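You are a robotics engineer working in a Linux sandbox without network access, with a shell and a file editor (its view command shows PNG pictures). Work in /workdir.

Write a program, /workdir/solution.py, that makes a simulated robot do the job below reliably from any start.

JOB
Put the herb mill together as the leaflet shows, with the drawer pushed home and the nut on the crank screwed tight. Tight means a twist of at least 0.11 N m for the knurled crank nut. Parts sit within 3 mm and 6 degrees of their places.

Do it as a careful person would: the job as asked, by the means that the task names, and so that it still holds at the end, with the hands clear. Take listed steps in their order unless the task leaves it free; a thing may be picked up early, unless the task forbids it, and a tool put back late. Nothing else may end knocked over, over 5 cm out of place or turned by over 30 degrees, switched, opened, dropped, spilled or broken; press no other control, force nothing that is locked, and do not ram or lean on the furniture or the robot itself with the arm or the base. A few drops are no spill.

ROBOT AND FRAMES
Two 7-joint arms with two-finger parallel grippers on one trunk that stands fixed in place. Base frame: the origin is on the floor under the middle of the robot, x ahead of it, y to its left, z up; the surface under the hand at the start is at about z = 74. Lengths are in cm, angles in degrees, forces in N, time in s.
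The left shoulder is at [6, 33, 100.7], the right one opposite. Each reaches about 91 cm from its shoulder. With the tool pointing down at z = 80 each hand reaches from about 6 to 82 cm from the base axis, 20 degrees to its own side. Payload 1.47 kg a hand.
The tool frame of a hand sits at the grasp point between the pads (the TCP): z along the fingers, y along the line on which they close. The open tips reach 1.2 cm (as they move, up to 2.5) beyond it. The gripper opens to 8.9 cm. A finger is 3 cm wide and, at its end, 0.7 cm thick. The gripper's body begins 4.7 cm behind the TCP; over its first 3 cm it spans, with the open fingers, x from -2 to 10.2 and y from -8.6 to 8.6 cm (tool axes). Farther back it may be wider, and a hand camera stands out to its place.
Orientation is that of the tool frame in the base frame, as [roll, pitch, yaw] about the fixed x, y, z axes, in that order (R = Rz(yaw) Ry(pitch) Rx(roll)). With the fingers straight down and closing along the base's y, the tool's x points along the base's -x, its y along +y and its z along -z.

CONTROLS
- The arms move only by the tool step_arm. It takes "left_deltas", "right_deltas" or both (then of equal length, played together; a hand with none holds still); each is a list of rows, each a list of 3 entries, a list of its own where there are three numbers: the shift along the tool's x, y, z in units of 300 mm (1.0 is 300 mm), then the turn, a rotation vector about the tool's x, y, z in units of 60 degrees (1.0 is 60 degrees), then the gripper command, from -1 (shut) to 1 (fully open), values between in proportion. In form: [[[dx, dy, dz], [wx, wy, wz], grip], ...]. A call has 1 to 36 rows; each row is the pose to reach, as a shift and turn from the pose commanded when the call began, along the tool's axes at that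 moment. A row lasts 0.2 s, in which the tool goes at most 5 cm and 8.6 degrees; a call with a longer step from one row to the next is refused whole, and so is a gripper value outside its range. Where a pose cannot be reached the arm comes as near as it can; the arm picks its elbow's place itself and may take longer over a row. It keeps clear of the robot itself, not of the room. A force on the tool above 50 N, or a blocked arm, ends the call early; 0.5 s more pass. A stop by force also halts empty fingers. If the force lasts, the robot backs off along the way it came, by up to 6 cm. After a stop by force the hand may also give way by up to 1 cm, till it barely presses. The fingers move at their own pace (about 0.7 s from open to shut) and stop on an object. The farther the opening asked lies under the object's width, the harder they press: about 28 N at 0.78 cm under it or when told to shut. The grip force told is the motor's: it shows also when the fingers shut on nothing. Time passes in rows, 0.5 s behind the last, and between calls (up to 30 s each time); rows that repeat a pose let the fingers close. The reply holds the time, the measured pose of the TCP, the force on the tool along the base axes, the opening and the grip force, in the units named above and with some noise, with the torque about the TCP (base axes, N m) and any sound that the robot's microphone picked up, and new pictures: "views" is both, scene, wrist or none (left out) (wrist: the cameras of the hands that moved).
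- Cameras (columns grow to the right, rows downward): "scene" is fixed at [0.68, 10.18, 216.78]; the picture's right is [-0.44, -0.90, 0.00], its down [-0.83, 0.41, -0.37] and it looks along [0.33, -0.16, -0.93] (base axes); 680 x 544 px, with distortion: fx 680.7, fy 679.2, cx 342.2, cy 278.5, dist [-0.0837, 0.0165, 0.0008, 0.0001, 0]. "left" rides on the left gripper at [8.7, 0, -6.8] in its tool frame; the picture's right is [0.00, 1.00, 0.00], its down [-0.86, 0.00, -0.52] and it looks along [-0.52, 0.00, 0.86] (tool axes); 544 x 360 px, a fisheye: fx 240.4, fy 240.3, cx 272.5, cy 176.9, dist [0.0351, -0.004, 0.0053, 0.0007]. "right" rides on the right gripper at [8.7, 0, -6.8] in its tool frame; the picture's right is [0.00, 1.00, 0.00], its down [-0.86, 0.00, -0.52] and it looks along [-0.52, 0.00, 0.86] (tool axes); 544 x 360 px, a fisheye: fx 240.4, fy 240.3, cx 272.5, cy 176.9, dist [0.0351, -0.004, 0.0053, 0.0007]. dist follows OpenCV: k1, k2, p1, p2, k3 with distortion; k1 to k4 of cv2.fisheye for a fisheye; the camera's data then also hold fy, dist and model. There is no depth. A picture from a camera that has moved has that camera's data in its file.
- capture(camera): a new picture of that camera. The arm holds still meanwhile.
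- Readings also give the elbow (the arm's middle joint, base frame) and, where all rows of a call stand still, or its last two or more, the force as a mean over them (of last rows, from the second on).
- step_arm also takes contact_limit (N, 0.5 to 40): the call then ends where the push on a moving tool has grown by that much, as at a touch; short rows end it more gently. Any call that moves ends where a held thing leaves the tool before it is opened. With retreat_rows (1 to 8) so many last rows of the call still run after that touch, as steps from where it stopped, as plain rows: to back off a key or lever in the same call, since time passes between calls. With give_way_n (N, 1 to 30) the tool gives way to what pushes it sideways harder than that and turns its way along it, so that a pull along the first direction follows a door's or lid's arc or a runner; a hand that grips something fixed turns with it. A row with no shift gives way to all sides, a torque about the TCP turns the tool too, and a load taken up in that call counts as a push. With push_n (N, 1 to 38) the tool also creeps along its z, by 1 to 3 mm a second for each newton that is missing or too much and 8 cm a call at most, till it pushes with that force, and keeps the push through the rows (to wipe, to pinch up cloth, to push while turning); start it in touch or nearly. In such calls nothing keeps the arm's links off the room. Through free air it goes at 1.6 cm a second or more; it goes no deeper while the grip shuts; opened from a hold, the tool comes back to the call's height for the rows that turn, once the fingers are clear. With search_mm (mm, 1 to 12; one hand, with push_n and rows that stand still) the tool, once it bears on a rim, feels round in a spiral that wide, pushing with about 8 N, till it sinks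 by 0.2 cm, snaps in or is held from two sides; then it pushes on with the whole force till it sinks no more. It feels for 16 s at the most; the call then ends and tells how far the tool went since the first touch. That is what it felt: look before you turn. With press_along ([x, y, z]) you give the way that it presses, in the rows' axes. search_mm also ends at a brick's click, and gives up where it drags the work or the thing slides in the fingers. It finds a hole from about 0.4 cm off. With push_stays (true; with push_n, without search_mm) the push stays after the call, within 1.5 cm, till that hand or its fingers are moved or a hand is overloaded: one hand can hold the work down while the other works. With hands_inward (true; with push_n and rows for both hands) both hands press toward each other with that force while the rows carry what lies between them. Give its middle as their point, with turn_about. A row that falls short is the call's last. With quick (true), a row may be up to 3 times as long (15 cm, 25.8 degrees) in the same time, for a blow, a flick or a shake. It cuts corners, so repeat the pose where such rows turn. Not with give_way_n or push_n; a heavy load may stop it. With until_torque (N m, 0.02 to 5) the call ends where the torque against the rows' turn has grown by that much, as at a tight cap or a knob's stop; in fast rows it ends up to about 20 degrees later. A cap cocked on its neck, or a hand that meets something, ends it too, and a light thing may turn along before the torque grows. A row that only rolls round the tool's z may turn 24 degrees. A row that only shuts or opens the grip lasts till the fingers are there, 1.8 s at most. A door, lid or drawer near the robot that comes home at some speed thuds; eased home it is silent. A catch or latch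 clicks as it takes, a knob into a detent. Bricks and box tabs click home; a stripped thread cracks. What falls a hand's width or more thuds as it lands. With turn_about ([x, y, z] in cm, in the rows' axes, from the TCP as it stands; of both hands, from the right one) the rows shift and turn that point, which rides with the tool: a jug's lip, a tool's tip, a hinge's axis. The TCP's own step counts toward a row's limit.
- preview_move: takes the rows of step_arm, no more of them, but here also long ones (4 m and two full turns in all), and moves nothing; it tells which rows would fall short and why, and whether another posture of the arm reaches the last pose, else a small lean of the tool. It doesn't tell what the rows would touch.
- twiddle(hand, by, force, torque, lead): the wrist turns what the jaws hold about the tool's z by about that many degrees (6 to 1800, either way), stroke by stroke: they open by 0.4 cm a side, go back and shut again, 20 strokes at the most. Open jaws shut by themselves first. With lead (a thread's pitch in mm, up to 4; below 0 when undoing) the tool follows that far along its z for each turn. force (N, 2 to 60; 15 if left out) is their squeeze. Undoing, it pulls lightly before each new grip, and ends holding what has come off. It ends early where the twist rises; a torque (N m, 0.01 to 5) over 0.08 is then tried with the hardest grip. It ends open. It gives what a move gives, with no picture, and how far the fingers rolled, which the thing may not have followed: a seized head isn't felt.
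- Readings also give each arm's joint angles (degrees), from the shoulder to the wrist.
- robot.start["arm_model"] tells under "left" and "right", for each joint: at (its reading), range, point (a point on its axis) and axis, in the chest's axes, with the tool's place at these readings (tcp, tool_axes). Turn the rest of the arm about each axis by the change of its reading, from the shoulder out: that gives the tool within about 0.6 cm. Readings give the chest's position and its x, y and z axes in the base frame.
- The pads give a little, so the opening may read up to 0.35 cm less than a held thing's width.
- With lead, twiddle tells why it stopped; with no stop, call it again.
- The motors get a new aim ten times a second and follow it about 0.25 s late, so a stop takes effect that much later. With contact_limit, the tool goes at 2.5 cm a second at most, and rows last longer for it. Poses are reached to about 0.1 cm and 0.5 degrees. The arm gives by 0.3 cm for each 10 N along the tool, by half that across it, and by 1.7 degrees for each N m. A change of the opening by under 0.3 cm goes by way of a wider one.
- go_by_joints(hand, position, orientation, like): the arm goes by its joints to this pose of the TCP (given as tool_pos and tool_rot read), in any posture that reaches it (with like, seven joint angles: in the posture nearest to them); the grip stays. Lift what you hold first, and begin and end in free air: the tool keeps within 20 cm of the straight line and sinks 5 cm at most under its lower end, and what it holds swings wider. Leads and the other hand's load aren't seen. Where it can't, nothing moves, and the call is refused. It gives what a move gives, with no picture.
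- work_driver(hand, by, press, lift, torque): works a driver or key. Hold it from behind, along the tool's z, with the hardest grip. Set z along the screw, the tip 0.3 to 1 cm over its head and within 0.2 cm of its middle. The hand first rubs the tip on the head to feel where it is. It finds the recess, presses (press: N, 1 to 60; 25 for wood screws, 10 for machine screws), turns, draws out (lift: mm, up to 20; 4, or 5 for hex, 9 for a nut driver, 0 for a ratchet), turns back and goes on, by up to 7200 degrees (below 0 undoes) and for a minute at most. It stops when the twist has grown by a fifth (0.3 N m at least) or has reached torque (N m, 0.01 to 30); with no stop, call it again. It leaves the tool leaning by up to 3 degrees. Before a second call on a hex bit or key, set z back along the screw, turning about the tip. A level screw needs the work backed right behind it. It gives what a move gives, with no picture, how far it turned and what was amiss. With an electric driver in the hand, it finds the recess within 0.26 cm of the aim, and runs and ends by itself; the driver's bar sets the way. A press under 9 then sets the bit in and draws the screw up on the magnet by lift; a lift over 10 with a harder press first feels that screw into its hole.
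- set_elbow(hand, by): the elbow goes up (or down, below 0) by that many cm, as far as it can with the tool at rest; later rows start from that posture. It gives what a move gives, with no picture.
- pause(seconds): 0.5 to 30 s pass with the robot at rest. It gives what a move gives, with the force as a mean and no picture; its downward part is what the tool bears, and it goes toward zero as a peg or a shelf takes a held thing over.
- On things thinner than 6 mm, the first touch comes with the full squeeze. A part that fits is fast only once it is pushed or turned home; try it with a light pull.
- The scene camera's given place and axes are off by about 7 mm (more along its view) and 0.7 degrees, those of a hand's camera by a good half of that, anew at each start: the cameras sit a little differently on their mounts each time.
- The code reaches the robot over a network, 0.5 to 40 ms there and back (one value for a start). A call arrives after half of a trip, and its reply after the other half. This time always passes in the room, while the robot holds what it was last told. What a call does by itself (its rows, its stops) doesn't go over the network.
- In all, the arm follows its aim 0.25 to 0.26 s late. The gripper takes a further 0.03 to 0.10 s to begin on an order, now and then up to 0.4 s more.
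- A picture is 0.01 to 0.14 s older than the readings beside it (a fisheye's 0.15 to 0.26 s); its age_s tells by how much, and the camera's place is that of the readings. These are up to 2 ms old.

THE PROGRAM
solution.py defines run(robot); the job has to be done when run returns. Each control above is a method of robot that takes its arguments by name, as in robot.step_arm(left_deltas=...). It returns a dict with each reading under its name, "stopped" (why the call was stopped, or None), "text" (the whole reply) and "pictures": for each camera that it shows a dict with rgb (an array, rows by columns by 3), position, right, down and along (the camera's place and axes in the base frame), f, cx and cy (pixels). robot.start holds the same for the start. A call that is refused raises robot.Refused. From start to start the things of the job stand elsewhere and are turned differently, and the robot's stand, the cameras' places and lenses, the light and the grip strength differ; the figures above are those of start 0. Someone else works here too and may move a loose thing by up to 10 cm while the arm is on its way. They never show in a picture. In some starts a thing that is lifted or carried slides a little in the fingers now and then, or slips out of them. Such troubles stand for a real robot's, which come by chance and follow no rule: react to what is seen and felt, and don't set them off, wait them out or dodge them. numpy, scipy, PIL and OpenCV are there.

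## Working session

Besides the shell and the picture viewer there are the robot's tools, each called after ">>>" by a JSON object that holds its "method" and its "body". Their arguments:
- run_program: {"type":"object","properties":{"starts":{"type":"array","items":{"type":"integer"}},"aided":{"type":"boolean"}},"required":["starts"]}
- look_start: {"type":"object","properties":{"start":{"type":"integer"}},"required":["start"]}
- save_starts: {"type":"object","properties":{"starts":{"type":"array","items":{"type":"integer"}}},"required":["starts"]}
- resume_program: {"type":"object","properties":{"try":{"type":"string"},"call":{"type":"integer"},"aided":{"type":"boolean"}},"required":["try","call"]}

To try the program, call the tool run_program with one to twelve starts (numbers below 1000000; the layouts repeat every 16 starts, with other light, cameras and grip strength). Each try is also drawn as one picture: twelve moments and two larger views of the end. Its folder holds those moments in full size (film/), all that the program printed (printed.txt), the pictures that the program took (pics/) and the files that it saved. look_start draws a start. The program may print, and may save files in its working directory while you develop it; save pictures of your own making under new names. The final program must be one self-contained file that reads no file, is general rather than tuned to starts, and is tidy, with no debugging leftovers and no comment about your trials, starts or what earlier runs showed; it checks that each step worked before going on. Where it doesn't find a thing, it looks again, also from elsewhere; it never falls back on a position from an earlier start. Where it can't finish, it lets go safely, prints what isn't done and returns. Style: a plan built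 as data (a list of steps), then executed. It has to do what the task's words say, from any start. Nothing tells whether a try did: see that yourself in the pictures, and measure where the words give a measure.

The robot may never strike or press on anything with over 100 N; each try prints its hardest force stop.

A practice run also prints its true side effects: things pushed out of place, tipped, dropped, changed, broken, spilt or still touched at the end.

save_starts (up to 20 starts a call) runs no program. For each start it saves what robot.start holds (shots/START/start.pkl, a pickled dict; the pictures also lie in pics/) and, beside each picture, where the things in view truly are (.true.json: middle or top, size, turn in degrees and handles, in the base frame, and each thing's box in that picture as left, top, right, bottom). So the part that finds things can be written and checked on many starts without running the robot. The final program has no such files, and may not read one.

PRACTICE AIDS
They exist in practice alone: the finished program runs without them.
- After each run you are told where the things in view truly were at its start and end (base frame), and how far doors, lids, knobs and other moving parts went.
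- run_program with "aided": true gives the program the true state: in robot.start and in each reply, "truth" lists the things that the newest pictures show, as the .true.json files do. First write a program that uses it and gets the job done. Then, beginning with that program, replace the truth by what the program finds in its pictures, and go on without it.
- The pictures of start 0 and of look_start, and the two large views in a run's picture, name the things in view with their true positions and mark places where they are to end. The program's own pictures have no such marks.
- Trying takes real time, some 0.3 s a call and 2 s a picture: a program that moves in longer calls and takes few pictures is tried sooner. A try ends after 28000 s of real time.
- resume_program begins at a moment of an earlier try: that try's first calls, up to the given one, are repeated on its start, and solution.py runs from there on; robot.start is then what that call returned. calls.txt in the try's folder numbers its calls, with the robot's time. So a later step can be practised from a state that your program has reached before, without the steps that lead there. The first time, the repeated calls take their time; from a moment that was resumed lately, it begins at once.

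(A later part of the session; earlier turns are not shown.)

```bash
cd /workdir && wc -l src/* && cat src/1_core.py src/2_shapes.py src/2b_parts.py
```

```text
  104 src/1_core.py
  119 src/2_shapes.py
  121 src/2b_parts.py
  219 src/3_vision.py
  140 src/4_arms.py
  254 src/5_scene.py
  279 src/6_planning.py
  668 src/7_job.py
 1904 total
"""Puts the herb mill together with two arms and their hand cameras.

Lengths are in cm, angles in degrees and forces in N. A pose is a 4 x 4 matrix in the base frame.
The job is the list PLAN at the end of this file; run() executes it step by step.
"""
from contextlib import suppress
from dataclasses import dataclass, replace
from functools import lru_cache
from itertools import product

import cv2
import numpy as np

TABLE = 74.0
HANDS = ("left", "right")
SIDE = {"left": 1, "right": -1}
OTHER = {"left": "right", "right": "left"}
UP = np.array([0.0, 0.0, 1.0])


class Setback(Exception):
    """A step did not work out. The plan looks at the table again and repeats the step."""


# ---------------------------------------------------------------------------------------- poses

def shift(x=0.0, y=0.0, z=0.0):
    pose = np.eye(4)
    pose[:3, 3] = x, y, z
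    return pose


def turn(x=0.0, y=0.0, z=0.0):
    """The pose that turns by a rotation vector."""
    pose = np.eye(4)
    pose[:3, :3] = cv2.Rodrigues(np.radians(np.array([x, y, z], float)))[0]
    return pose


def turn_of(pose):
    return np.degrees(cv2.Rodrigues(np.ascontiguousarray(pose[:3, :3]))[0].ravel())


def inverse(pose):
    back = np.eye(4)
    back[:3, :3] = pose[:3, :3].T
    back[:3, 3] = -pose[:3, 3] @ pose[:3, :3]
    return back


def place(pose, points):
    return np.asarray(points, float) @ pose[:3, :3].T + pose[:3, 3]


def origin(pose):
    return pose[:3, 3]


def norm(vectors):
    return np.linalg.norm(vectors, axis=-1)


def wrap(angle, period=360):
    return (angle + period / 2) % period - period / 2


def heading(vector):
    return np.degrees(np.arctan2(vector[1], vector[0]))


def towards(angle):
    return np.array([np.cos(np.radians(angle)), np.sin(np.radians(angle)), 0.0])


def angle_between(a, b):
    return np.degrees(np.arccos(np.clip(a @ b, -1, 1)))


def standing(x, y, yaw=0.0, z=TABLE):
    return shift(x, y, z) @ turn(z=yaw)


def yaw_of(pose):
    return heading(pose[:3, 0])


def tilt_of(pose):
    return angle_between(pose[:3, 2], UP)


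def pointing(yaw=0.0, lean=(0.0, 0.0, 0.0)):
    """A tool that points down with its camera towards yaw, then leans by a level rotation vector."""
    return turn(*lean) @ turn(z=yaw) @ turn(x=180)


def leaning(angle, bearing):
    """The lean that swings the fingers of such a tool towards a bearing."""
    return angle * towards(bearing - 90)


def yaw_and_lean(tool):
    axis = np.cross(-UP, tool[:3, 2])
    lean = axis / max(norm(axis), 1e-9) * angle_between(tool[:3, 2], -UP)
    return yaw_of(turn(*-lean) @ tool), lean


# --------------------------------------------------------------------------------------- shapes

EDGE_SPACING = 0.3


def spread(length, least=3):
    """Evenly spaced fractions of a line or circle."""
    count = max(least, int(length / EDGE_SPACING))
    return (np.arange(count) + 0.5) / count


class Box:
    """A block given by its ranges along x, y and z; a single number stands for plus and minus that."""

    def __init__(self, x, y, z):
        self.low, self.high = np.array([(-v, v) if np.isscalar(v) else v for v in (x, y, z)], float).T

    def holds(self, points, margin=0.0):
        return np.all((points > self.low - margin) & (points < self.high + margin), axis=-1)

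    def corners(self):
        return np.array(list(product(*zip(self.low, self.high))))

    def creases(self):
        for axis, a, b in product(range(3), (self.low, self.high), (self.low, self.high)):
            length = (self.high - self.low)[axis]
            points = np.zeros((len(spread(length)), 3))
            points[:, axis] = self.low[axis] + length * spread(length)
            points[:, axis - 1], points[:, axis - 2] = a[axis - 1], b[axis - 2]
            yield points, np.tile(np.eye(3)[axis], (len(points), 1))

    def outlines(self, eye):
        return ()


class Lathe:
    """A turned solid given by (radius, height) pairs, with an optional bore and a slot along x."""

    def __init__(self, outer, bore=(), pose=np.eye(4), slot=0.0):
        self.outer, self.bore = np.array(outer, float), np.array(bore, float).reshape(-1, 2)
        self.pose, self.back, self.slot = pose, inverse(pose), slot

    def holds(self, points, margin=0.0):
        x, y, z = np.moveaxis(place(self.back, points), -1, 0)
        radius = np.hypot(x, y)
        inside = (z > self.outer[0, 1] - margin) & (z < self.outer[-1, 1] + margin)
        inside &= radius < np.interp(z, self.outer[:, 1], self.outer[:, 0]) + margin
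        if len(self.bore):
            inside &= radius > np.interp(z, self.bore[:, 1], self.bore[:, 0]) - margin
        return inside & (np.abs(y) >= self.slot - margin) if self.slot else inside

    def creases(self):
        for radius, z in np.vstack([self.outer, self.bore]):
            a = 2 * np.pi * spread(2 * np.pi * radius, least=16)
            points = np.c_[radius * np.cos(a), radius * np.sin(a), np.full_like(a, z)]
            along = np.c_[-np.sin(a), np.cos(a), 0 * a]
            kept = np.abs(points[:, 1]) >= self.slot
            yield place(self.pose, points[kept]), along[kept] @ self.pose[:3, :3].T

    def outlines(self, eye):
        """The lines at which the round sides turn away from an eye."""
        eye = place(self.back, eye)
        for (r0, z0), (r1, z1) in zip(self.outer, self.outer[1:]):
            if z1 - z0 < 0.3 or self.slot:
                continue
            cosine = (r0 + (r1 - r0) / (z1 - z0) * (eye[2] - z0)) / max(norm(eye[:2]), 1e-6)
            for side in (1, -1) if abs(cosine) < 1 else ():
                out = towards(heading(eye) + side * np.degrees(np.arccos(cosine)))
                a, b = place(self.pose, [r0 * out + z0 * UP, r1 * out + z1 * UP])
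                t = spread(z1 - z0)[:, None]
                yield a + t * (b - a), np.tile((b - a) / norm(b - a), (len(t), 1))


class Shape:
    """A union of solids with the edges that a camera can see on it."""
    RAY = np.r_[0.12:5:0.14, 5:16:0.45]

    def __init__(self, *solids):
        self.solids = solids
        points, along = (np.vstack(column) for column in zip(*(e for s in solids for e in s.creases())))
        across = np.cross(along, [0.53, 0.31, 0.79])
        across /= norm(across)[:, None]
        a = np.arange(16)[:, None, None] * np.pi / 8
        ring = points + 0.07 * (np.cos(a) * across + np.sin(a) * np.cross(along, across))
        filled = self.holds(ring).sum(axis=0)
        sharp = (filled > 1) & (filled < 15) & (np.abs(filled - 8) > 1)
        self.points, self.along = points[sharp], along[sharp]
        self.low, self.high = points.min(axis=0), points.max(axis=0)
        self.middle = (self.low + self.high) / 2

    def holds(self, points, margin=0.0):
        return np.any([solid.holds(points, margin) for solid in self.solids], axis=0)

    def edges(self, eye):
        lines = [(self.points, self.along)] + [e for solid in self.solids for e in solid.outlines(eye)]
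        return tuple(np.vstack(column) for column in zip(*lines))

    def hides(self, points, eye):
        """Which of the points this shape covers from an eye, all in the shape's own frame."""
        way = (eye - points) / norm(eye - points)[:, None]
        with np.errstate(divide="ignore", invalid="ignore"):
            walls = (np.array([self.low, self.high])[:, None] - points) / way
        enter, leave = np.maximum(walls.min(axis=0).max(axis=1), 0), walls.max(axis=0).min(axis=1)
        hidden = enter < np.minimum(leave, norm(eye - points))
        steps = self.RAY[self.RAY < norm(self.high - self.low)]
        rays = points[hidden, None] + way[hidden, None] * (enter[hidden, None] + steps)[..., None]
        hidden[hidden] = self.holds(rays, -0.03).any(axis=1)
        return hidden

    @lru_cache(maxsize=None)
    def skin(self, spacing):
        """Points all over the surface."""
        axes = [np.linspace(a + 0.01, b - 0.01, int((b - a) / spacing) + 2) for a, b in zip(self.low, self.high)]
        grid = np.stack(np.meshgrid(*axes, indexing="ij"), axis=-1)
        full = np.pad(self.holds(grid, 0.04), 1)
        buried = np.all([np.roll(full, by, axis) for by in (1, -1) for axis in range(3)], axis=0)
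        return grid[(full & ~buried)[1:-1, 1:-1, 1:-1]]


# ---------------------------------------------------------------------------- the mill and the hand

BODY, DRAWER, RING, SPINDLE = "body", "drawer", "ring burr", "spindle"
HOPPER, COVER, CRANK, NUT = "hopper", "cover", "crank", "nut"

COLLAR = Lathe([(2.78, 9), (2.78, 9.7)], [(2.35, 9), (2.35, 9.7)], slot=0.5)
LUGS = Box((2.2, 2.85), 0.35, (0, 0.58)), Box((-2.85, -2.2), 0.35, (0, 0.58))

# Each origin is at the foot. The body's mouth and the drawer's knob face -y, the crank's arm is along x.
SHAPES = {
    BODY: Shape(Box(6.58, 6.58, (0, 1.1)), Box(5.18, 5.18, (1.1, 7)), Box(5.45, 5.45, (7, 9)), COLLAR),
    DRAWER: Shape(Box(3.6, (-3.66, -2.91), (0, 4.4)), Box(2.42, (-2.91, 5.55), (0, 0.37)),
                  Box((2.42, 2.8), (-2.91, 6.1), (0, 3.88)), Box((-2.8, -2.42), (-2.91, 6.1), (0, 3.88)),
                  Box(2.42, (5.55, 6.1), (0, 3.88)),
                  Lathe([(0.48, 3.66), (0.48, 4.72), (0.98, 4.73), (0.98, 6.07)], pose=shift(z=2.15) @ turn(x=90))),
    RING: Shape(Lathe([(2.25, 0), (2.25, 2.2)], [(1.58, 0), (1.77, 2.2)]), *LUGS),
    SPINDLE: Shape(Lathe([(0.48, 0), (0.48, 2)]), Lathe([(1.45, 2), (1.45, 2.2), (0.7, 4.1)]),
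                   Lathe([(0.58, 4.1), (0.58, 10.74)]), Box(0.41, 0.41, (10.74, 11.67)),
                   Lathe([(0.38, 11.67), (0.38, 12.85), (0.3, 12.96)])),
    HOPPER: Shape(Lathe([(2.67, 0), (2.67, 1.45), (3, 2.6), (3, 5.6)],
                        [(2.42, 0), (2.42, 0.9), (1.85, 0.91), (1.85, 1.04), (2.38, 1.39), (2.75, 2.6), (2.75, 5.6)])),
    COVER: Shape(Lathe([(2.6, 0), (2.6, 0.57), (3, 0.58), (3, 1.08), (1.31, 1.09), (1.31, 2.44)],
                       [(0.61, 0), (0.61, 2.44)])),
    CRANK: Shape(Box(1.08, (0.48, 1.08), (0, 0.9)), Box(1.08, (-1.08, -0.48), (0, 0.9)),
                 Box((0.48, 1.08), 0.48, (0, 0.9)), Box((-1.08, -0.48), 0.48, (0, 0.9)), Box((1.08, 8), 0.72, (0, 0.3)),
                 Lathe([(1, 0.3), (1.2, 1), (1.2, 3.3), (0.8, 3.8)], pose=shift(x=7.35))),
    NUT: Shape(Lathe([(1, 0), (1, 0.49), (1.4, 0.5), (1.4, 1.47), (1.22, 1.79)])),
}
STAND = Shape(Lathe([(2.6, -0.2), (2.6, 2)]))
BOARD_FLOOR, BOARD_RIM, STAND_FLOOR, BODY_TOP, TALLEST_PART = 0.8, 1.1, 1.0, 9.0, 14.0
BOARD = Shape(Box(13.5, 10, (0, BOARD_RIM)))

# The small features that tell how a thing is turned, and the turns to try.
DETAILS = {BODY: (Shape(COLLAR), (0, 90)), RING: (Shape(*LUGS), range(0, 180, 6))}
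DEPTHS = (0.45, 0.15)


@dataclass(frozen=True)
class Grip:
    """A way to take a part: the spot in its own frame that lies between the pads, and the yaws about it."""
    spot: tuple
    width: float
    opening: float
    yaws: tuple = tuple(range(0, 360, 15))
    fits: bool = True

    def tool(self, yaw=0, lean=0, aside=0, depth=DEPTHS[0]):
        """The tool's pose in the part's frame, with the finger tips at some depth beyond the spot."""
        return shift(*self.spot) @ turn(z=yaw) @ turn(y=lean) @ turn(x=180) @ shift(aside, 0, depth - tip(self.width))


@dataclass(frozen=True)
class Part:
    """How a part goes into the mill, in the body's frame, and how it may lie after a fall.

    It begins to enter lead_in before its seat. Within last_gap of the seat it is past every rim.
    """
    seat: tuple
    lead_in: float
    last_gap: float
    yaws: tuple
    grips: tuple
    fallen: tuple = ()
    lean: float = 0
    twists: tuple = ()
    way: tuple = (0, 0, -1)
    nose: tuple = (0, 0, 0)


ROUND, SQUARELY = tuple(range(0, 360, 45)), (0, 90, 180, 270)
ON_SIDE, UPSIDE_DOWN = turn(x=90), turn(x=180)
PARTS = {
    DRAWER: Part((0, -2.29, 2.2), 9.3, 0.3, (0,),
                 (Grip((0, -1.2, 1.95), 5.6, 8, (90, 270)), Grip((0, 5.83, 2.25), 0.55, 3, (0, 180), fits=False)),
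                 (turn(y=90), turn(y=-90), UPSIDE_DOWN), way=(0, 1, 0), nose=(0, 6.1, 0)),
    RING: Part((0, 0, 9), 1.0, 0.35, (0, 180), (Grip((0, 0, 1.35), 4.5, 7),),
               (ON_SIDE, UPSIDE_DOWN), twists=(3, -3, 7, -7)),
    SPINDLE: Part((0, 0, 7), 2.6, 0.8, ROUND, (Grip((0, 0, 8.95), 1.2, 4), Grip((0, 0, 6.5), 1.2, 4)),
                  (turn(x=95.7),), lean=70),
    HOPPER: Part((0, 0, 10.2), 1.3, 0.45, ROUND, (Grip((0, 0, 3.65), 6, 8.4),), (ON_SIDE, UPSIDE_DOWN)),
    COVER: Part((0, 0, 15.2), 5.1, 0.3, ROUND, (Grip((0, 0, 1.75), 2.6, 5), Grip((0, 0, 0.83), 6, 8.4, fits=False)),
                (turn(x=141), UPSIDE_DOWN)),
    CRANK: Part((0, 0, 17.75), 2.5, 0.45, SQUARELY,
                (Grip((0, 0, 0.6), 2.2, 4.7, (0, 180)), Grip((7.35, 0, 1.95), 2.4, 5, fits=False)),
                (ON_SIDE, turn(x=-90), turn(y=160)), twists=(12, -12, 25, -25, 40)),
    NUT: Part((0, 0, 18.68), 1.7, 0.2, ROUND, (Grip((0, 0, 1), 2.8, 5),), (ON_SIDE, UPSIDE_DOWN)),
}


def resting(name, pose, level=TABLE):
    """A pose moved up or down till the part touches a level."""
    return shift(z=level - place(pose, SHAPES[name].points)[:, 2].min()) @ pose


def lying(name, attitude, x, y, yaw, level=TABLE):
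    """The pose in which a part rests in some attitude with its middle over a point."""
    return resting(name, standing(x, y, yaw) @ attitude @ shift(*-SHAPES[name].middle), level)


FULL_OPENING = 8.9


def tip(width):
    """How far the finger tips reach beyond the TCP at an opening."""
    return float(np.interp(width, [0.35, 1.46, 3, 4.5, 6, 7.46, 8.9], [2.48, 2.54, 2.5, 2.35, 2.1, 1.74, 1.24]))


def finger_blocks(width):
    """Both fingers with their linkage, in the tool frame."""
    half, end = width / 2, tip(width)
    sizes = [(1.5, 0.8, (end - 3.3, end)), (1.6, 2.0, (end - 4.8, end - 3.3)), (1.7, 4.2, (-4.7, end - 4.8))]
    return [Box(x, sorted((side * half, side * (half + thick))), z) for x, thick, z in sizes for side in (1, -1)]


@lru_cache(maxsize=None)
def hand_cloud(width):
    """Points all over the fingers, the gripper's body and the wrist, in the tool frame."""
    body = Box((-2, 10.2), 8.6, (-7.7, -4.7)), Box((-4.5, 11), 8.6, (-12, -7.7)), Box(5, 5, (-24, -12))
    return np.vstack([Shape(box).skin(0.6) for box in finger_blocks(width)] + [Shape(box).skin(1.1) for box in body])
```

```bash
cd /workdir && cat src/3_vision.py
```

```text
# --------------------------------------------------------------------------------------- vision

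MOUNT = np.array([[0, -0.8558, -0.5173, 8.68], [1, 0, 0, 0], [0, -0.5173, 0.8558, -6.76], [0, 0, 0, 1]])
IMAGE_CIRCLE, LAST_ROW = 262, 322


class View:
    """A picture from a hand camera. mounts holds the cameras' poses on the tools, as calibrated."""

    def __init__(self, picture, hand, tool, width, mounts):
        self.lens, self.hand, self.tool, self.width, self.mounts = picture, hand, tool, width, mounts
        self.image = cv2.GaussianBlur(picture["rgb"].astype(np.float32), (0, 0), 0.6)
        rows, columns = np.indices(self.image.shape[:2])
        self.framed = (np.hypot(columns - picture["cx"], rows - picture["cy"]) < IMAGE_CIRCLE)
        self.framed &= (rows > 4) & (rows < LAST_ROW)
        self.framed[:, [0, -1]] = False
        self.fingers = [place(tool, block.corners()) for block in finger_blocks(width)]

    @property
    def eye(self):
        return self.tool @ self.mounts[self.hand]

    def project(self, points):
        x, y, z = np.moveaxis(place(inverse(self.eye), points), -1, 0)
        radius = np.maximum(np.hypot(x, y), 1e-9)
        off_axis = np.minimum(np.arctan2(radius, z), 1.5)
        scale = off_axis * np.polyval([*self.lens["dist"][::-1], 1], off_axis ** 2) / radius
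        return np.stack([self.lens["f"] * scale * x + self.lens["cx"],
                         self.lens["fy"] * scale * y + self.lens["cy"]], axis=-1)

    def covered_by(self, clouds):
        """The pixels taken up by convex things, each given as points."""
        mask = np.zeros(self.framed.shape, np.uint8)
        for points in clouds:
            hull = cv2.convexHull(self.project(points).round().astype(np.int32))
            cv2.fillConvexPoly(mask, hull, 1)
            cv2.polylines(mask, [hull], True, 1, 5)
        return mask > 0

    def shows(self, points):
        """Which points lie in the picture and are not behind the fingers."""
        height, width = self.framed.shape
        columns, rows = np.clip(self.project(points).round().astype(int), 0, [width - 1, height - 1]).T
        beside = np.abs(place(inverse(self.tool), points)[:, 1]) > self.width / 2 - 0.05
        return self.framed[rows, columns] & ~(beside & self.covered_by(self.fingers)[rows, columns])

    def colours(self, pixels):
        pixels = pixels.astype(np.float32)
        return cv2.remap(self.image, pixels[..., 0], pixels[..., 1], cv2.INTER_CUBIC)

    def seek_edges(self, pixels, normals, reach):
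        """Looks across each expected edge for a real one: how far off it is and how clear, 0 to 1."""
        steps = np.arange(-reach - 1, reach + 1.01, 0.5)
        line = pixels[:, None] + normals[:, None] * steps[:, None]
        along = normals[:, None, ::-1] * [1, -1]
        profile = sum(self.colours(line + k * along) for k in (-1, 0, 1)) / 3
        slope = norm(profile[:, 2:] - profile[:, :-2]) / (profile.mean(axis=(1, 2))[:, None] + 25)
        before, middle, after = slope[:, :-2], slope[:, 1:-1], slope[:, 2:]
        steps = steps[2:-2]
        merit = np.minimum(middle, 0.25) ** 0.7 * np.exp(-0.5 * (steps / (0.6 * reach)) ** 2)
        merit *= (middle > before) & (middle >= after)
        best = np.arange(len(pixels)), merit.argmax(axis=1)
        bend = np.minimum(before[best] - 2 * middle[best] + after[best], -1e-6)
        clarity = np.clip((middle[best] - 0.03) / 0.1, 0, 1) * (merit[best] > 0)
        return (steps[best[1]] + 0.25 * (before[best] - after[best]) / bend) * (clarity > 0), clarity

    def match(self, shape, pose, reach, covers=()):
        """The shape's visible edge points, with how each one's picture moves across its edge."""
        eye = origin(self.eye)
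        local, along = shape.edges(place(inverse(pose), eye))
        points, along = place(pose, local), along @ pose[:3, :3].T
        seen = self.shows(points)
        for other, at in [(shape, pose), *covers]:
            seen[seen] = ~other.hides(place(inverse(at), points[seen]), place(inverse(at), eye))
        points, along = points[seen], along[seen]
        pixels = self.project(points)
        moves = np.stack([self.project(points + 0.01 * axis) - pixels for axis in np.eye(3)], axis=1) / 0.01
        tangents = np.einsum("ni,nij->nj", along, moves)
        kept = norm(tangents) > 0.3 * self.lens["f"] / norm(points - eye)
        if not kept.any():
            return np.zeros((0, 3)), np.zeros((0, 3)), np.zeros(0), np.zeros(0)
        normals = tangents[kept, ::-1] * [-1, 1] / norm(tangents[kept])[:, None]
        gradients = np.einsum("nij,nj->ni", moves[kept], normals)
        return (points[kept], gradients, *self.seek_edges(pixels[kept], normals, reach))


def nudged(pose, change):
    return pose @ shift(*change[:3]) @ turn(*change[3:])


def fit(views, shape, pose, slack, reaches=(5, 3, 2, 2), covers=(), pivot=None, mount_slack=None):
    """Moves a shape until its edges lie on those in the views.

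    slack is the doubt about the pose: three shifts and three turns about the pivot. With mount_slack
    the cameras' mounts are corrected too. Returns the pose and the share of its edges that were found.
    """
    def effect(points, gradients, frame):
        turning = np.radians(np.cross(points - origin(frame), gradients))
        return np.c_[gradients @ frame[:3, :3], turning @ frame[:3, :3]]

    pivot = shift(*origin(pose)) if pivot is None else pivot
    offset, mounts = inverse(pivot) @ pose, views[0].mounts
    first_mounts = dict(mounts)
    doubts = np.r_[slack, mount_slack, mount_slack] if mount_slack else np.array(slack)
    stiffness, state, support = 0.3 / np.maximum(doubts, 1e-4) ** 2, np.zeros(len(doubts)), 0.0
    for reach in reaches:
        rows, gaps, clarities = [], [], []
        for view in views:
            points, gradients, gap, clarity = view.match(shape, pose, reach, covers)
            row = effect(points, gradients, nudged(pivot, state[:6]))
            if mount_slack:
                row = np.hstack([row] + [-effect(points, gradients, view.eye) * (view.hand == h) for h in HANDS])
            rows.append(row), gaps.append(gap), clarities.append(clarity)
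        rows, gaps, clarities = np.vstack(rows), np.concatenate(gaps), np.concatenate(clarities)
        if len(gaps) < 6:
            return pose, 0.0
        change = np.zeros(len(state))
        for _ in range(8):
            weights = clarities ** 2 / (1 + ((gaps - rows @ change) / (0.2 * reach)) ** 2)
            change = np.linalg.solve(rows.T @ (rows * weights[:, None]) + np.diag(stiffness),
                                     rows.T @ (weights * gaps) - stiffness * state)
        state += change
        pose = nudged(pivot, state[:6]) @ offset
        if mount_slack:
            mounts.update({h: nudged(first_mounts[h], c) for h, c in zip(HANDS, state[6:].reshape(2, 6))})
        support = np.mean(clarities * np.exp(-0.5 * ((gaps - rows @ change) / 0.8) ** 2))
    return pose, support


CELL, CORNER, GRID = 0.25, np.array([16.0, -72.0]), (352, 592)
CELLS = np.dstack([*(CORNER[:, None, None] + CELL * np.indices(GRID)), np.full(GRID, TABLE)])
LEVEL, DIRECTIONS, BORDER = 0.4, 8, 96


def cells_of(points):
    """Row and column in the maps of the table."""
    cells = np.round((np.asarray(points)[..., :2] - CORNER) / CELL).astype(int)
    return tuple(np.moveaxis(np.clip(cells, 0, np.array(GRID) - 1), -1, 0))


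def disc(radius):
    size = 2 * int(round(radius / CELL)) + 1
    return cv2.getStructuringElement(cv2.MORPH_ELLIPSE, (size, size))


class Overview:
    """Several views laid over each other on level planes, in which things are sought by their edges."""

    def __init__(self, views, solid=()):
        self.views, self.levels, self.directed = views, {}, {}
        self.masks = [np.float32(view.framed & ~view.covered_by([*view.fingers, *solid])) for view in views]

    def flattened(self, z):
        """Each view's colours on the plane at a height, with a weight for how well it sees there."""
        rows, columns = np.indices((GRID[0] // 8, GRID[1] // 8)) * 8 + 3.5
        points = np.stack([CORNER[0] + CELL * rows, CORNER[1] + CELL * columns, np.full_like(rows, z)], axis=-1)
        for view, mask in zip(self.views, self.masks):
            sight = origin(view.eye) - points
            coarse = np.dstack([view.project(points), (sight[..., 2] / norm(sight)) ** 3]).astype(np.float32)
            x, y, weight = cv2.split(cv2.resize(coarse, GRID[::-1]))
            yield (cv2.remap(view.image, x, y, cv2.INTER_LINEAR, borderMode=cv2.BORDER_REPLICATE),
                   weight * cv2.remap(mask, x, y, cv2.INTER_NEAREST))

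    def edge_map(self, level, direction):
        """How clearly an edge runs in one direction on one level; edges across it count against it."""
        if level not in self.levels:
            total, weights = 0, 0.3
            for colours, weight in self.flattened(TABLE + level * LEVEL):
                light = np.log(colours + 25)
                dx, dy = (cv2.Sobel(light, cv2.CV_32F, *order, scale=1 / 8) for order in ((0, 1), (1, 0)))
                xx, xy, yy = (cv2.transform(a * b, np.ones((1, 3))) for a, b in ((dx, dx), (dx, dy), (dy, dy)))
                total = total + np.array([yy - xx, -2 * xy]) * weight / (xx + yy + 0.08 ** 2)
                weights = weights + weight
            self.levels[level] = total / weights
        if (level, direction) not in self.directed:
            cosine, sine, _ = towards(360 * direction / DIRECTIONS).tolist()
            self.directed[level, direction] = np.pad(cosine * self.levels[level][0] + sine * self.levels[level][1], BORDER)
        return self.directed[level, direction]

    def outline_terms(self, shape, pose):
        """The maps and offsets that score a shape's level edges, as seen from above."""
        eye = place(inverse(pose), origin(pose) + 200 * UP)
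        points, along = shape.edges(eye)
        kept = (np.abs(along @ pose[2, :3]) < 0.4) & ~shape.hides(points, eye)
        points, along = place(pose, points[kept]), along[kept] @ pose[:3, :3].T
        every = len(points) // 120 + 1
        return [(self.edge_map(round((point[2] - TABLE) / LEVEL), round(heading(way) * DIRECTIONS / 180) % DIRECTIONS),
                 point[:2]) for point, way in zip(points[::every], along[::every])]

    def search(self, poses, terms, allowed, count):
        """Slides each pose over the table and returns the best few places as (score, pose)."""
        best, which = np.full(GRID, -1, np.float32), np.zeros(GRID, int)
        for index, pose in enumerate(poses):
            score, summands = np.zeros(GRID, np.float32), terms(pose)
            for chart, offset in summands:
                row, column = BORDER + np.round(offset / CELL).astype(int)
                score += chart[row:row + GRID[0], column:column + GRID[1]]
            score /= len(summands)
            which[score > best] = index
            np.maximum(best, score, out=best)
        best[~allowed] = -1
        peaks = np.argwhere((best == cv2.dilate(best, np.ones((13, 13)))) & (best > 0.05))
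        peaks = sorted(map(tuple, peaks), key=lambda cell: -best[cell])[:count]
        return [(best[cell], shift(*CORNER + CELL * np.array(cell)) @ poses[which[cell]]) for cell in peaks]

    def search_shape(self, shape, poses, allowed, count):
        return self.search(poses, lambda pose: self.outline_terms(shape, pose), allowed, count)

    def foreign(self):
        """How much each spot differs in hue from the table top, from 0 to 1."""
        colours, weights = map(np.array, zip(*self.flattened(TABLE)))
        hues = (colours[..., 0] - colours[..., 2]) / (colours.sum(axis=-1) + 10)
        for hand in {view.hand for view in self.views}:
            own = [view.hand == hand for view in self.views]
            hues[own] /= np.percentile(hues[own][weights[own] > 0.4], 75)
        differences = np.clip(3 * np.abs(hues - 1) - 1.2, 0, 1)
        return ((weights * differences).sum(axis=0) + 0.02) / (weights.sum(axis=0) + 0.02)
```

```bash
cd /workdir && cat src/4_arms.py src/5_scene.py
```

```text
# ----------------------------------------------------------------------------------------- arms

SHOULDER = {"left": np.array([6.0, 33.0, 100.7]), "right": np.array([6.0, -33.0, 100.7])}
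UPPER_ARM, FOREARM, FOREARM_CRANK, HAND_LENGTH, WRIST_OFFSET = 29.8, 35.1, 12.8, 24.7, 7.6
LEAST_STRETCH, MOST_STRETCH, LEAST_BEND, MOST_TWIST, MOST_CROSSING = 22, 62.8, 12, 125, 20
REST = {hand: shift(56, 44 * SIDE[hand], 103) @ pointing() for hand in HANDS}
REST_JOINTS, WIDEST_ELBOW = [-12, 6, 0, 99, 0, 75, -12], 46
SHORT = "the arm does not reach that far"


def bearing(hand, point):
    return heading(point - SHOULDER[hand])


def nearest_hand(point):
    return min(HANDS, key=lambda hand: norm(point - SHOULDER[hand]))


def twist(hand, tool):
    """How far the camera is turned from the direction in which the arm stretches."""
    return wrap(yaw_and_lean(tool)[0] - bearing(hand, origin(tool)))


def wrist_of(hand, tool):
    """The line from the shoulder to the wrist."""
    arm = origin(tool) - HAND_LENGTH * tool[:3, 2] - SHOULDER[hand]
    across = arm - (arm @ tool[:3, 2]) * tool[:3, 2]
    return arm - WRIST_OFFSET * across / norm(across)


def reachable(hand, tool, spare=0.0):
    """Whether the arm gets there with its elbow up and its wrist well bent, so that it keeps its posture."""
    wrist = wrist_of(hand, tool)
    stretch = norm(wrist)
    if not LEAST_STRETCH < stretch < MOST_STRETCH - spare or SIDE[hand] * tool[1, 3] < -MOST_CROSSING:
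        return False
    inner = np.arccos((stretch ** 2 + FOREARM ** 2 - UPPER_ARM ** 2) / (2 * stretch * FOREARM))
    slope = np.arcsin(wrist[2] / stretch) - inner - np.radians(FOREARM_CRANK)
    below = np.sin(slope) * towards(heading(wrist)) - np.cos(slope) * UP
    return angle_between(tool[:3, 2], below) < 90 - LEAST_BEND and abs(twist(hand, tool)) < MOST_TWIST


def between(start, goal, step, swing):
    """The poses along the shortest way from start to goal."""
    line, rotation = origin(goal) - origin(start), turn_of(inverse(start) @ goal)
    count = int(np.ceil(max(norm(line) / step, norm(rotation) / swing, 1)))
    return [shift(*t * line) @ start @ turn(*t * rotation) for t in np.arange(1, count + 1) / count]


class Arms:
    """Moves the two hands by absolute poses and keeps their latest readings."""

    def __init__(self, robot):
        self.robot = robot
        self.reading = robot.start
        self.aim = {hand: self.pose(hand) for hand in HANDS}
        self.grip = {hand: FULL_OPENING for hand in HANDS}

    def pose(self, hand):
        roll, pitch, yaw = self.reading[f"{hand}_tool_rot"]
        return shift(*self.reading[f"{hand}_tool_pos"]) @ turn(z=yaw) @ turn(y=pitch) @ turn(x=roll)

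    def width(self, hand):
        return self.reading[f"{hand}_grip_width"]

    def sweep(self, hand, goal):
        """The poses from here to a goal, with the wrist turning the way round that its range allows."""
        start, wrist = self.aim[hand], SIDE[hand] * self.reading[f"{hand}_joint angles"][6]
        yaw = wrist + wrap(twist(hand, start) - wrist) + bearing(hand, origin(start))
        roll = twist(hand, goal) + bearing(hand, origin(goal)) - yaw
        lean = yaw_and_lean(start)[1]
        line, tipping = origin(goal) - origin(start), yaw_and_lean(goal)[1] - lean
        count = int(np.ceil(max(norm(line) / 3, np.hypot(norm(tipping), abs(roll) + norm(tipping) / 3) / 8, 1)))
        return [shift(*origin(start) + t * line) @ pointing(yaw + t * roll, lean + t * tipping)
                for t in np.linspace(0, 1, count + 1)]

    def play(self, paths, **options):
        """Runs one list of poses for each hand given. Returns why it ended early, or None."""
        count = max(len(path) for path in paths.values())
        for first in range(0, count, 36):
            rows = {}
            for hand, path in paths.items():
                poses = [path[min(i, len(path) - 1)] for i in range(first, min(first + 36, count))]
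                grip = float(np.clip(2 * self.grip[hand] / FULL_OPENING - 1, -1, 1))
                steps = [inverse(self.aim[hand]) @ pose for pose in poses]
                rows[f"{hand}_deltas"] = [[(origin(step) / 30).tolist(), (turn_of(step) / 60).tolist(), grip]
                                          for step in steps]
            self.reading = self.robot.step_arm(**rows, **options)
            ends = {hand: path[min(first + 36, len(path)) - 1] for hand, path in paths.items()}
            errors = [inverse(end) @ self.pose(hand) for hand, end in ends.items()]
            short = "out of reach" in self.reading["text"] and any(
                norm(origin(error)) > 0.5 or norm(turn_of(error)) > 2 for error in errors)
            stopped = self.reading["stopped"] or (SHORT if short else None)
            yielded = "push_n" in options or "give_way_n" in options
            self.aim.update({hand: self.pose(hand) for hand in paths} if stopped or yielded else ends)
            if stopped:
                return stopped
        return None

    def move(self, hand, goal, step=3.0, swing=8.0, hold=0, **options):
        return self.play({hand: between(self.aim[hand], goal, step, swing) + hold * [goal]}, **options)

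    def nudge(self, hand, by, **options):
        return self.move(hand, shift(*by) @ self.aim[hand], **options)

    def set_grip(self, hand, width):
        self.grip[hand] = width
        self.play({hand: [self.aim[hand]]})

    def home_in(self, hand, goal, lever=(0, 0, 0), loose=np.zeros(3)):
        """Repeats small moves until a point that rides with the tool is in place, except along loose."""
        for _ in range(4):
            self.move(hand, goal, step=1.5)
            error = place(self.pose(hand), lever) - place(goal, lever)
            error -= loose * (error @ loose)
            if norm(error) < 0.05:
                break
            self.aim[hand] = shift(*error * 0.6) @ self.aim[hand]

    def twiddle(self, hand, **options):
        self.reading = self.robot.twiddle(hand=hand, **options)
        self.aim[hand], self.grip[hand] = self.pose(hand), self.width(hand)
        return self.reading["stopped"]

    def winding(self, hand):
        """How far the upper arm has rolled away from its resting posture."""
        return abs(self.reading[f"{hand}_joint angles"][2])

    def tuck_elbow(self, hand):
        if SIDE[hand] * self.reading[f"{hand}_elbow"][1] > WIDEST_ELBOW:
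            self.reading = self.robot.set_elbow(hand=hand, by=10)

    def straighten(self, hand):
        """Gives a resting arm its resting posture back."""
        if self.winding(hand) > 20:
            self.reading = self.robot.go_by_joints(hand=hand, position=origin(REST[hand]).tolist(),
                                                   orientation=[180, 0, 0], like=REST_JOINTS)
            self.aim[hand] = self.pose(hand)


# ---------------------------------------------------------------------------------------- scene

FLAT, FREE, NEAR = (0.5, 0.5, 0, 0, 0, 5), (0.5, 0.5, 0.4, 6, 6, 5), (0.03, 0.03, 0.02, 0.5, 0.5, 0.5)
SEARCH_ORDER = (SPINDLE, DRAWER, HOPPER, COVER, CRANK, RING, NUT)
LABEL = np.array([[[x, -5.47, z] for x in xs for z in (7.6, 7.95, 8.3)]
                  for xs in ((-3.1, -2, -1, 1, 2, 3.1), (-4.9, -4.6, -4.3, 4.3, 4.6, 4.9))])


def is_flat(pose):
    return tilt_of(pose) < 0.1


def stamp(heights, points):
    np.maximum.at(heights, cells_of(points), points[:, 2])


def area_of(points, margin=0.0):
    """The cells of the table under the convex hull of some points."""
    area = np.zeros(GRID, np.uint8)
    cv2.fillConvexPoly(area, cv2.convexHull(np.stack(cells_of(points)[::-1], axis=-1).astype(np.int32)), 1)
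    return cv2.dilate(area, disc(margin)) > 0


def label_evidence(views, body):
    """Above zero if the brass label that marks the front is on the -y face, below if that face is plain."""
    points, evidence = place(body, LABEL), 0.0
    for view in views:
        sight = origin(view.eye) - points.mean(axis=(0, 1))
        weight = 30 * (-(sight @ body[:3, 1]) / norm(sight) - 0.2) / norm(sight)
        if weight > 0 and view.shows(points.reshape(-1, 3)).all():
            colours = view.colours(view.project(points)).mean(axis=1)
            label, beside = colours @ [1, 1, -2] / (colours.sum(axis=1) + 30)
            evidence += weight * (label - beside - 0.06)
    return evidence


class Scene:
    """What has been seen of the table and the things on it."""

    def __init__(self):
        self.poses = {}
        self.seated = {}
        self.fallen = set()
        self.boards = []
        self.stand = None
        self.complete = False
        self.ground = np.full(GRID, TABLE, np.float32)
        self.table = np.ones(GRID, bool)
        self.bare = np.zeros(GRID, bool)

    def pose(self, name):
        """Loose things are kept in the base frame, seated parts in the body's."""
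        return self.poses[BODY] @ self.seated[name] if name in self.seated else self.poses[name]

    def seat(self, name, pose):
        self.poses.pop(name, None)
        self.seated[name] = inverse(self.poses[BODY]) @ pose

    def forget(self, name):
        self.poses.pop(name, None)
        self.seated.pop(name, None)

    def loose(self):
        return [name for name in self.poses if name != BODY]

    def mill(self):
        return [BODY, *self.seated]

    def movable(self):
        """Everything but a spindle that waits in its stand: there is no other place to put that."""
        return [name for name in self.poses if name != SPINDLE] + list(self.seated)

    def things(self, without=()):
        things = [(SHAPES[name], self.pose(name)) for name in [*self.poses, *self.seated] if name not in without]
        return things if self.stand is None else things + [(STAND, self.stand)]

    def heights(self, margin, without=()):
        """The top of everything on the table, widened by a margin."""
        heights = self.ground.copy()
        for shape, pose in self.things(without):
            stamp(heights, place(pose, shape.skin(0.2)))
        return cv2.dilate(heights, disc(margin))

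    def ceiling(self):
        """What a travelling hand stays above. Parts not yet found may be anywhere."""
        return np.maximum(self.heights(2.0), np.float32(TABLE + (0 if self.complete else TALLEST_PART)))

    def map_table(self, views):
        """Finds the table top, the wall beside it, the leaflet and the two boards."""
        overview = Overview(views, [place(pose, shape.points) for shape, pose in self.things(self.loose())])
        foreign = overview.foreign()
        wood = cv2.morphologyEx(np.uint8(foreign < 0.3), cv2.MORPH_OPEN, disc(1))
        _, patches, sizes, _ = cv2.connectedComponentsWithStats(wood)
        if len(sizes) < 2:
            raise Setback("the table top is not in view")
        self.bare = patches == 1 + sizes[1:, cv2.CC_STAT_AREA].argmax()
        self.table = area_of(CELLS[self.bare])
        self.ground = np.full(GRID, TABLE, np.float32)
        self.map_wall()
        self.map_leaflet(overview, foreign)
        self.map_boards(overview)

    def map_boards(self, overview):
        found = overview.search_shape(BOARD, [standing(0, 0, yaw) for yaw in range(0, 180, 3)], self.table, 2)
        self.boards = [fit(overview.views, BOARD, pose, FLAT, (4, 3, 2))[0] for score, pose in found if score > 0.5]
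        for board in self.boards:
            outside = (np.abs(place(inverse(board), CELLS)) - BOARD.high)[..., :2].max(axis=-1)
            self.ground[outside < 0.1] = TABLE + BOARD_RIM
            self.ground[outside < -0.6] = TABLE + BOARD_FLOOR

    def map_wall(self):
        rows = np.flatnonzero((np.abs(CELLS[:, 0, 0] - 60) < 16) & self.table.any(axis=1))
        edge = np.polyfit(CELLS[rows, 0, 0], [CELLS[row, self.table[row], 1].max() for row in rows], 1)
        self.ground[CELLS[..., 1] > np.maximum(np.polyval(edge, CELLS[..., 0]), 56)] = TABLE + 40

    def map_leaflet(self, overview, foreign):
        """The leaflet stands behind the work and leans back. Its foot has wood in front and at both ends."""
        chart = np.pad(2 * foreign - 1, BORDER)
        sheet = [(x, y, 0) for x in (0.5, 1.5, 3) for y in range(-20, 21, 2)]
        around = [(-x, y, 0) for x, y, _ in sheet] + [(x, y, 0) for x in (-1, 0, 1) for y in (-23, -22, 22, 23)]
        opposite = -chart

        def terms(pose):
            return [(chart, p[:2]) for p in place(pose, sheet)] + [(opposite, p[:2]) for p in place(pose, around)]

        allowed = self.table & (CELLS[..., 0] > 70)
        for score, foot in overview.search([standing(0, 0, yaw) for yaw in range(-20, 21, 2)], terms, allowed, 1):
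            if score > 0.5:
                x, y, _ = np.moveaxis(place(inverse(foot), CELLS), -1, 0)
                under = (np.abs(y) < 22) & (x > -0.5)
                self.ground[under] = TABLE + np.minimum(2 * x[under] + 2, 27)

    def search_body(self, views):
        """Where the body roughly stands. Its turn is known up to quarter turns, unless it was seen before."""
        starts = [standing(0, 0, yaw) for yaw in range(0, 90, 5)]
        for score, body in Overview(views).search_shape(SHAPES[BODY], starts, self.table, 1):
            if score > 0.24:
                before = yaw_of(self.poses.get(BODY, body))
                return body @ turn(z=90 * round(wrap(before - yaw_of(body)) / 90))
        return None

    def best_turn(self, name, views, pose, covers):
        """Turns a nearly round thing about its axis till its small features match."""
        detail, turns = DETAILS[name]
        trials = [fit(views, detail, pose @ turn(z=by), (0, 0, 0, 0, 0, 3), (2,),
                      [*covers, (SHAPES[name], pose @ turn(z=by))], pose) for by in turns]
        return max(trials, key=lambda trial: trial[1])[0]

    def measure(self, name, views, pose, slack, reaches=(5, 3, 2, 2), pivot=None, held=()):
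        """Fits one thing to the views, minding what stands in front of it. Returns its pose and support."""
        covers = [(shape, at) for shape, at in [*self.things([name]), *held] if norm(origin(at) - origin(pose)) < 25]
        pivot = shift(*place(pose, SHAPES[name].middle)) if pivot is None else pivot
        return fit(views, SHAPES[name], pose, slack, reaches, covers, pivot)

    def in_plain_sight(self, name, view):
        """Whether a thing is near, seen from well above and not behind another."""
        points, eye = place(self.pose(name), SHAPES[name].points[::5]), origin(view.eye)
        sight = eye - points.mean(axis=0)
        seen = view.shows(points)
        for shape, at in self.things([name]):
            seen &= ~shape.hides(place(inverse(at), points), place(inverse(at), eye))
        return seen.mean() > 0.7 and norm(sight) < 40 and sight[2] > 0.65 * norm(sight)

    def over_body(self):
        return area_of(place(self.pose(BODY), Box(5.45, 5.45, 0).corners()))

    def lay_flat(self, name, pose):
        """The pose in which a part stands on the table, a board or its stand."""
        ground = self.ground[cells_of(place(pose, SHAPES[name].middle))] - TABLE
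        floor = STAND_FLOOR if name == SPINDLE else BOARD_FLOOR if ground > 0.4 else 0
        return standing(*origin(pose)[:2], yaw_of(pose), TABLE + floor)

    def clashes(self, name, pose):
        skin = place(pose, SHAPES[name].skin(0.4))
        return any(shape.holds(place(inverse(at), skin), 0.1).mean() > 0.03
                   for shape, at in self.things([name]) if shape is not STAND or name != SPINDLE or tilt_of(pose) > 45)

    def guesses(self, name, overview, area, attitude):
        """The few places in an area at which a part in one attitude matches the edges best."""
        shape, over_body = SHAPES[name], self.over_body()
        alike_all_round = name not in (DRAWER, CRANK) and abs(attitude[2, 2]) > 0.99
        yaws = (0,) if alike_all_round else np.arange(0, 360, 80 / norm(shape.high - shape.low))
        low = (STAND_FLOOR,) if name == SPINDLE and is_flat(attitude) else (0, BOARD_FLOOR)
        for floors, allowed in ((low, area & ~over_body), ((BODY_TOP,), area & over_body)):
            if allowed.any():
                starts = [lying(name, attitude, 0, 0, yaw, TABLE + floor) for yaw in yaws for floor in floors]
                found = overview.search_shape(shape, starts, allowed, 10)
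                yield from [pose for _, pose in found if not self.clashes(name, pose)][:4]

    def match(self, name, views, pose):
        """Fits a part freely, and standing flat if that is as good. Returns (support, pose)."""
        middle = place(pose, [SHAPES[name].middle])
        views = sorted((view for view in views if view.shows(middle)[0]),
                       key=lambda view: norm(origin(view.eye) - middle[0]))[:4]
        if not views:
            return 0.0, pose
        pose, support = self.measure(name, views, pose, FREE, (4, 3, 2, 2))
        flat = self.lay_flat(name, pose)
        if tilt_of(pose) < 15 and abs(pose[2, 3] - flat[2, 3]) < 1.5:
            level = tilt_of(pose) < 2.5 and abs(pose[2, 3] - flat[2, 3]) < 0.45
            flat, flat_support = self.measure(name, views, flat, FLAT, (2, 2))
            if flat_support > support - (0.15 if level else 0.05):
                return max(support, flat_support), flat
        return support, pose

    def find_part(self, name, overview, area, hints, any_way_up):
        """The matches for a part in an area, best first, as (support, pose)."""
        attitudes = [np.eye(4), *PARTS[name].fallen * any_way_up]
        starts = hints + [pose for attitude in attitudes for pose in self.guesses(name, overview, area, attitude)]
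        matches = [self.match(name, overview.views, pose) for pose in starts]
        return sorted([*matches, (0.0, np.eye(4))], key=lambda match: -match[0])

    def scrutinise(self, name, views, point, hints):
        """Seeks a part near a point in close views, however it lies or leans. Returns (support, pose)."""
        area = self.table & (norm((CELLS - point)[..., :2]) < 9)
        matches = self.find_part(name, Overview(views), area, hints, True)[:3]
        shakes = np.random.default_rng(0).normal(size=(45, 6)) * (0.5, 0.5, 0.5, 18, 18, 18)
        for count, shake in enumerate(shakes):
            if max(support for support, _ in matches) > 0.66:
                break
            support, pose = matches[count % len(matches)]
            pivot = shift(*place(pose, SHAPES[name].middle))
            trial = self.match(name, views, nudged(pivot, shake) @ inverse(pivot) @ pose)
            if trial[0] > support:
                matches[count % len(matches)] = trial
        if name == RING:
            matches = [self.match(RING, views, self.best_turn(RING, views, pose, self.things([RING])))
                       for _, pose in matches]
        return max(matches, key=lambda match: match[0])

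    def square_with_board(self):
        """The spindle's square is too small to make out. In its stand it is taken to be square with the board."""
        x, y, z = origin(self.poses[SPINDLE])
        board = min(self.boards, key=lambda pose: norm(origin(pose) - (x, y, z)), default=np.eye(4))
        self.stand = self.poses[SPINDLE] = standing(x, y, yaw_of(board), z)

    def find_parts(self, views, least_support):
        """Finds all parts that are not on the mill anew. Returns the names of those not found."""
        earlier = {name: self.poses.pop(name) for name in self.loose()}
        overview = Overview(views, [place(pose, shape.points) for shape, pose in self.things() if shape is not STAND])
        area = self.table & (self.ground < TABLE + 2) & ~self.over_body()
        sought = [name for name in SEARCH_ORDER if name not in self.seated]
        for any_way_up in (False, True):
            for name in sought:
                if name not in self.poses and (any_way_up or name not in self.fallen):
                    hints = [earlier[name]] if name in earlier else []
                    support, pose = self.find_part(name, overview, area, hints, any_way_up)[0]
                    if support > least_support:
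                        self.poses[name] = pose
                        if name == SPINDLE and is_flat(pose):
                            self.square_with_board()
        return [name for name in sought if name not in self.poses]
```

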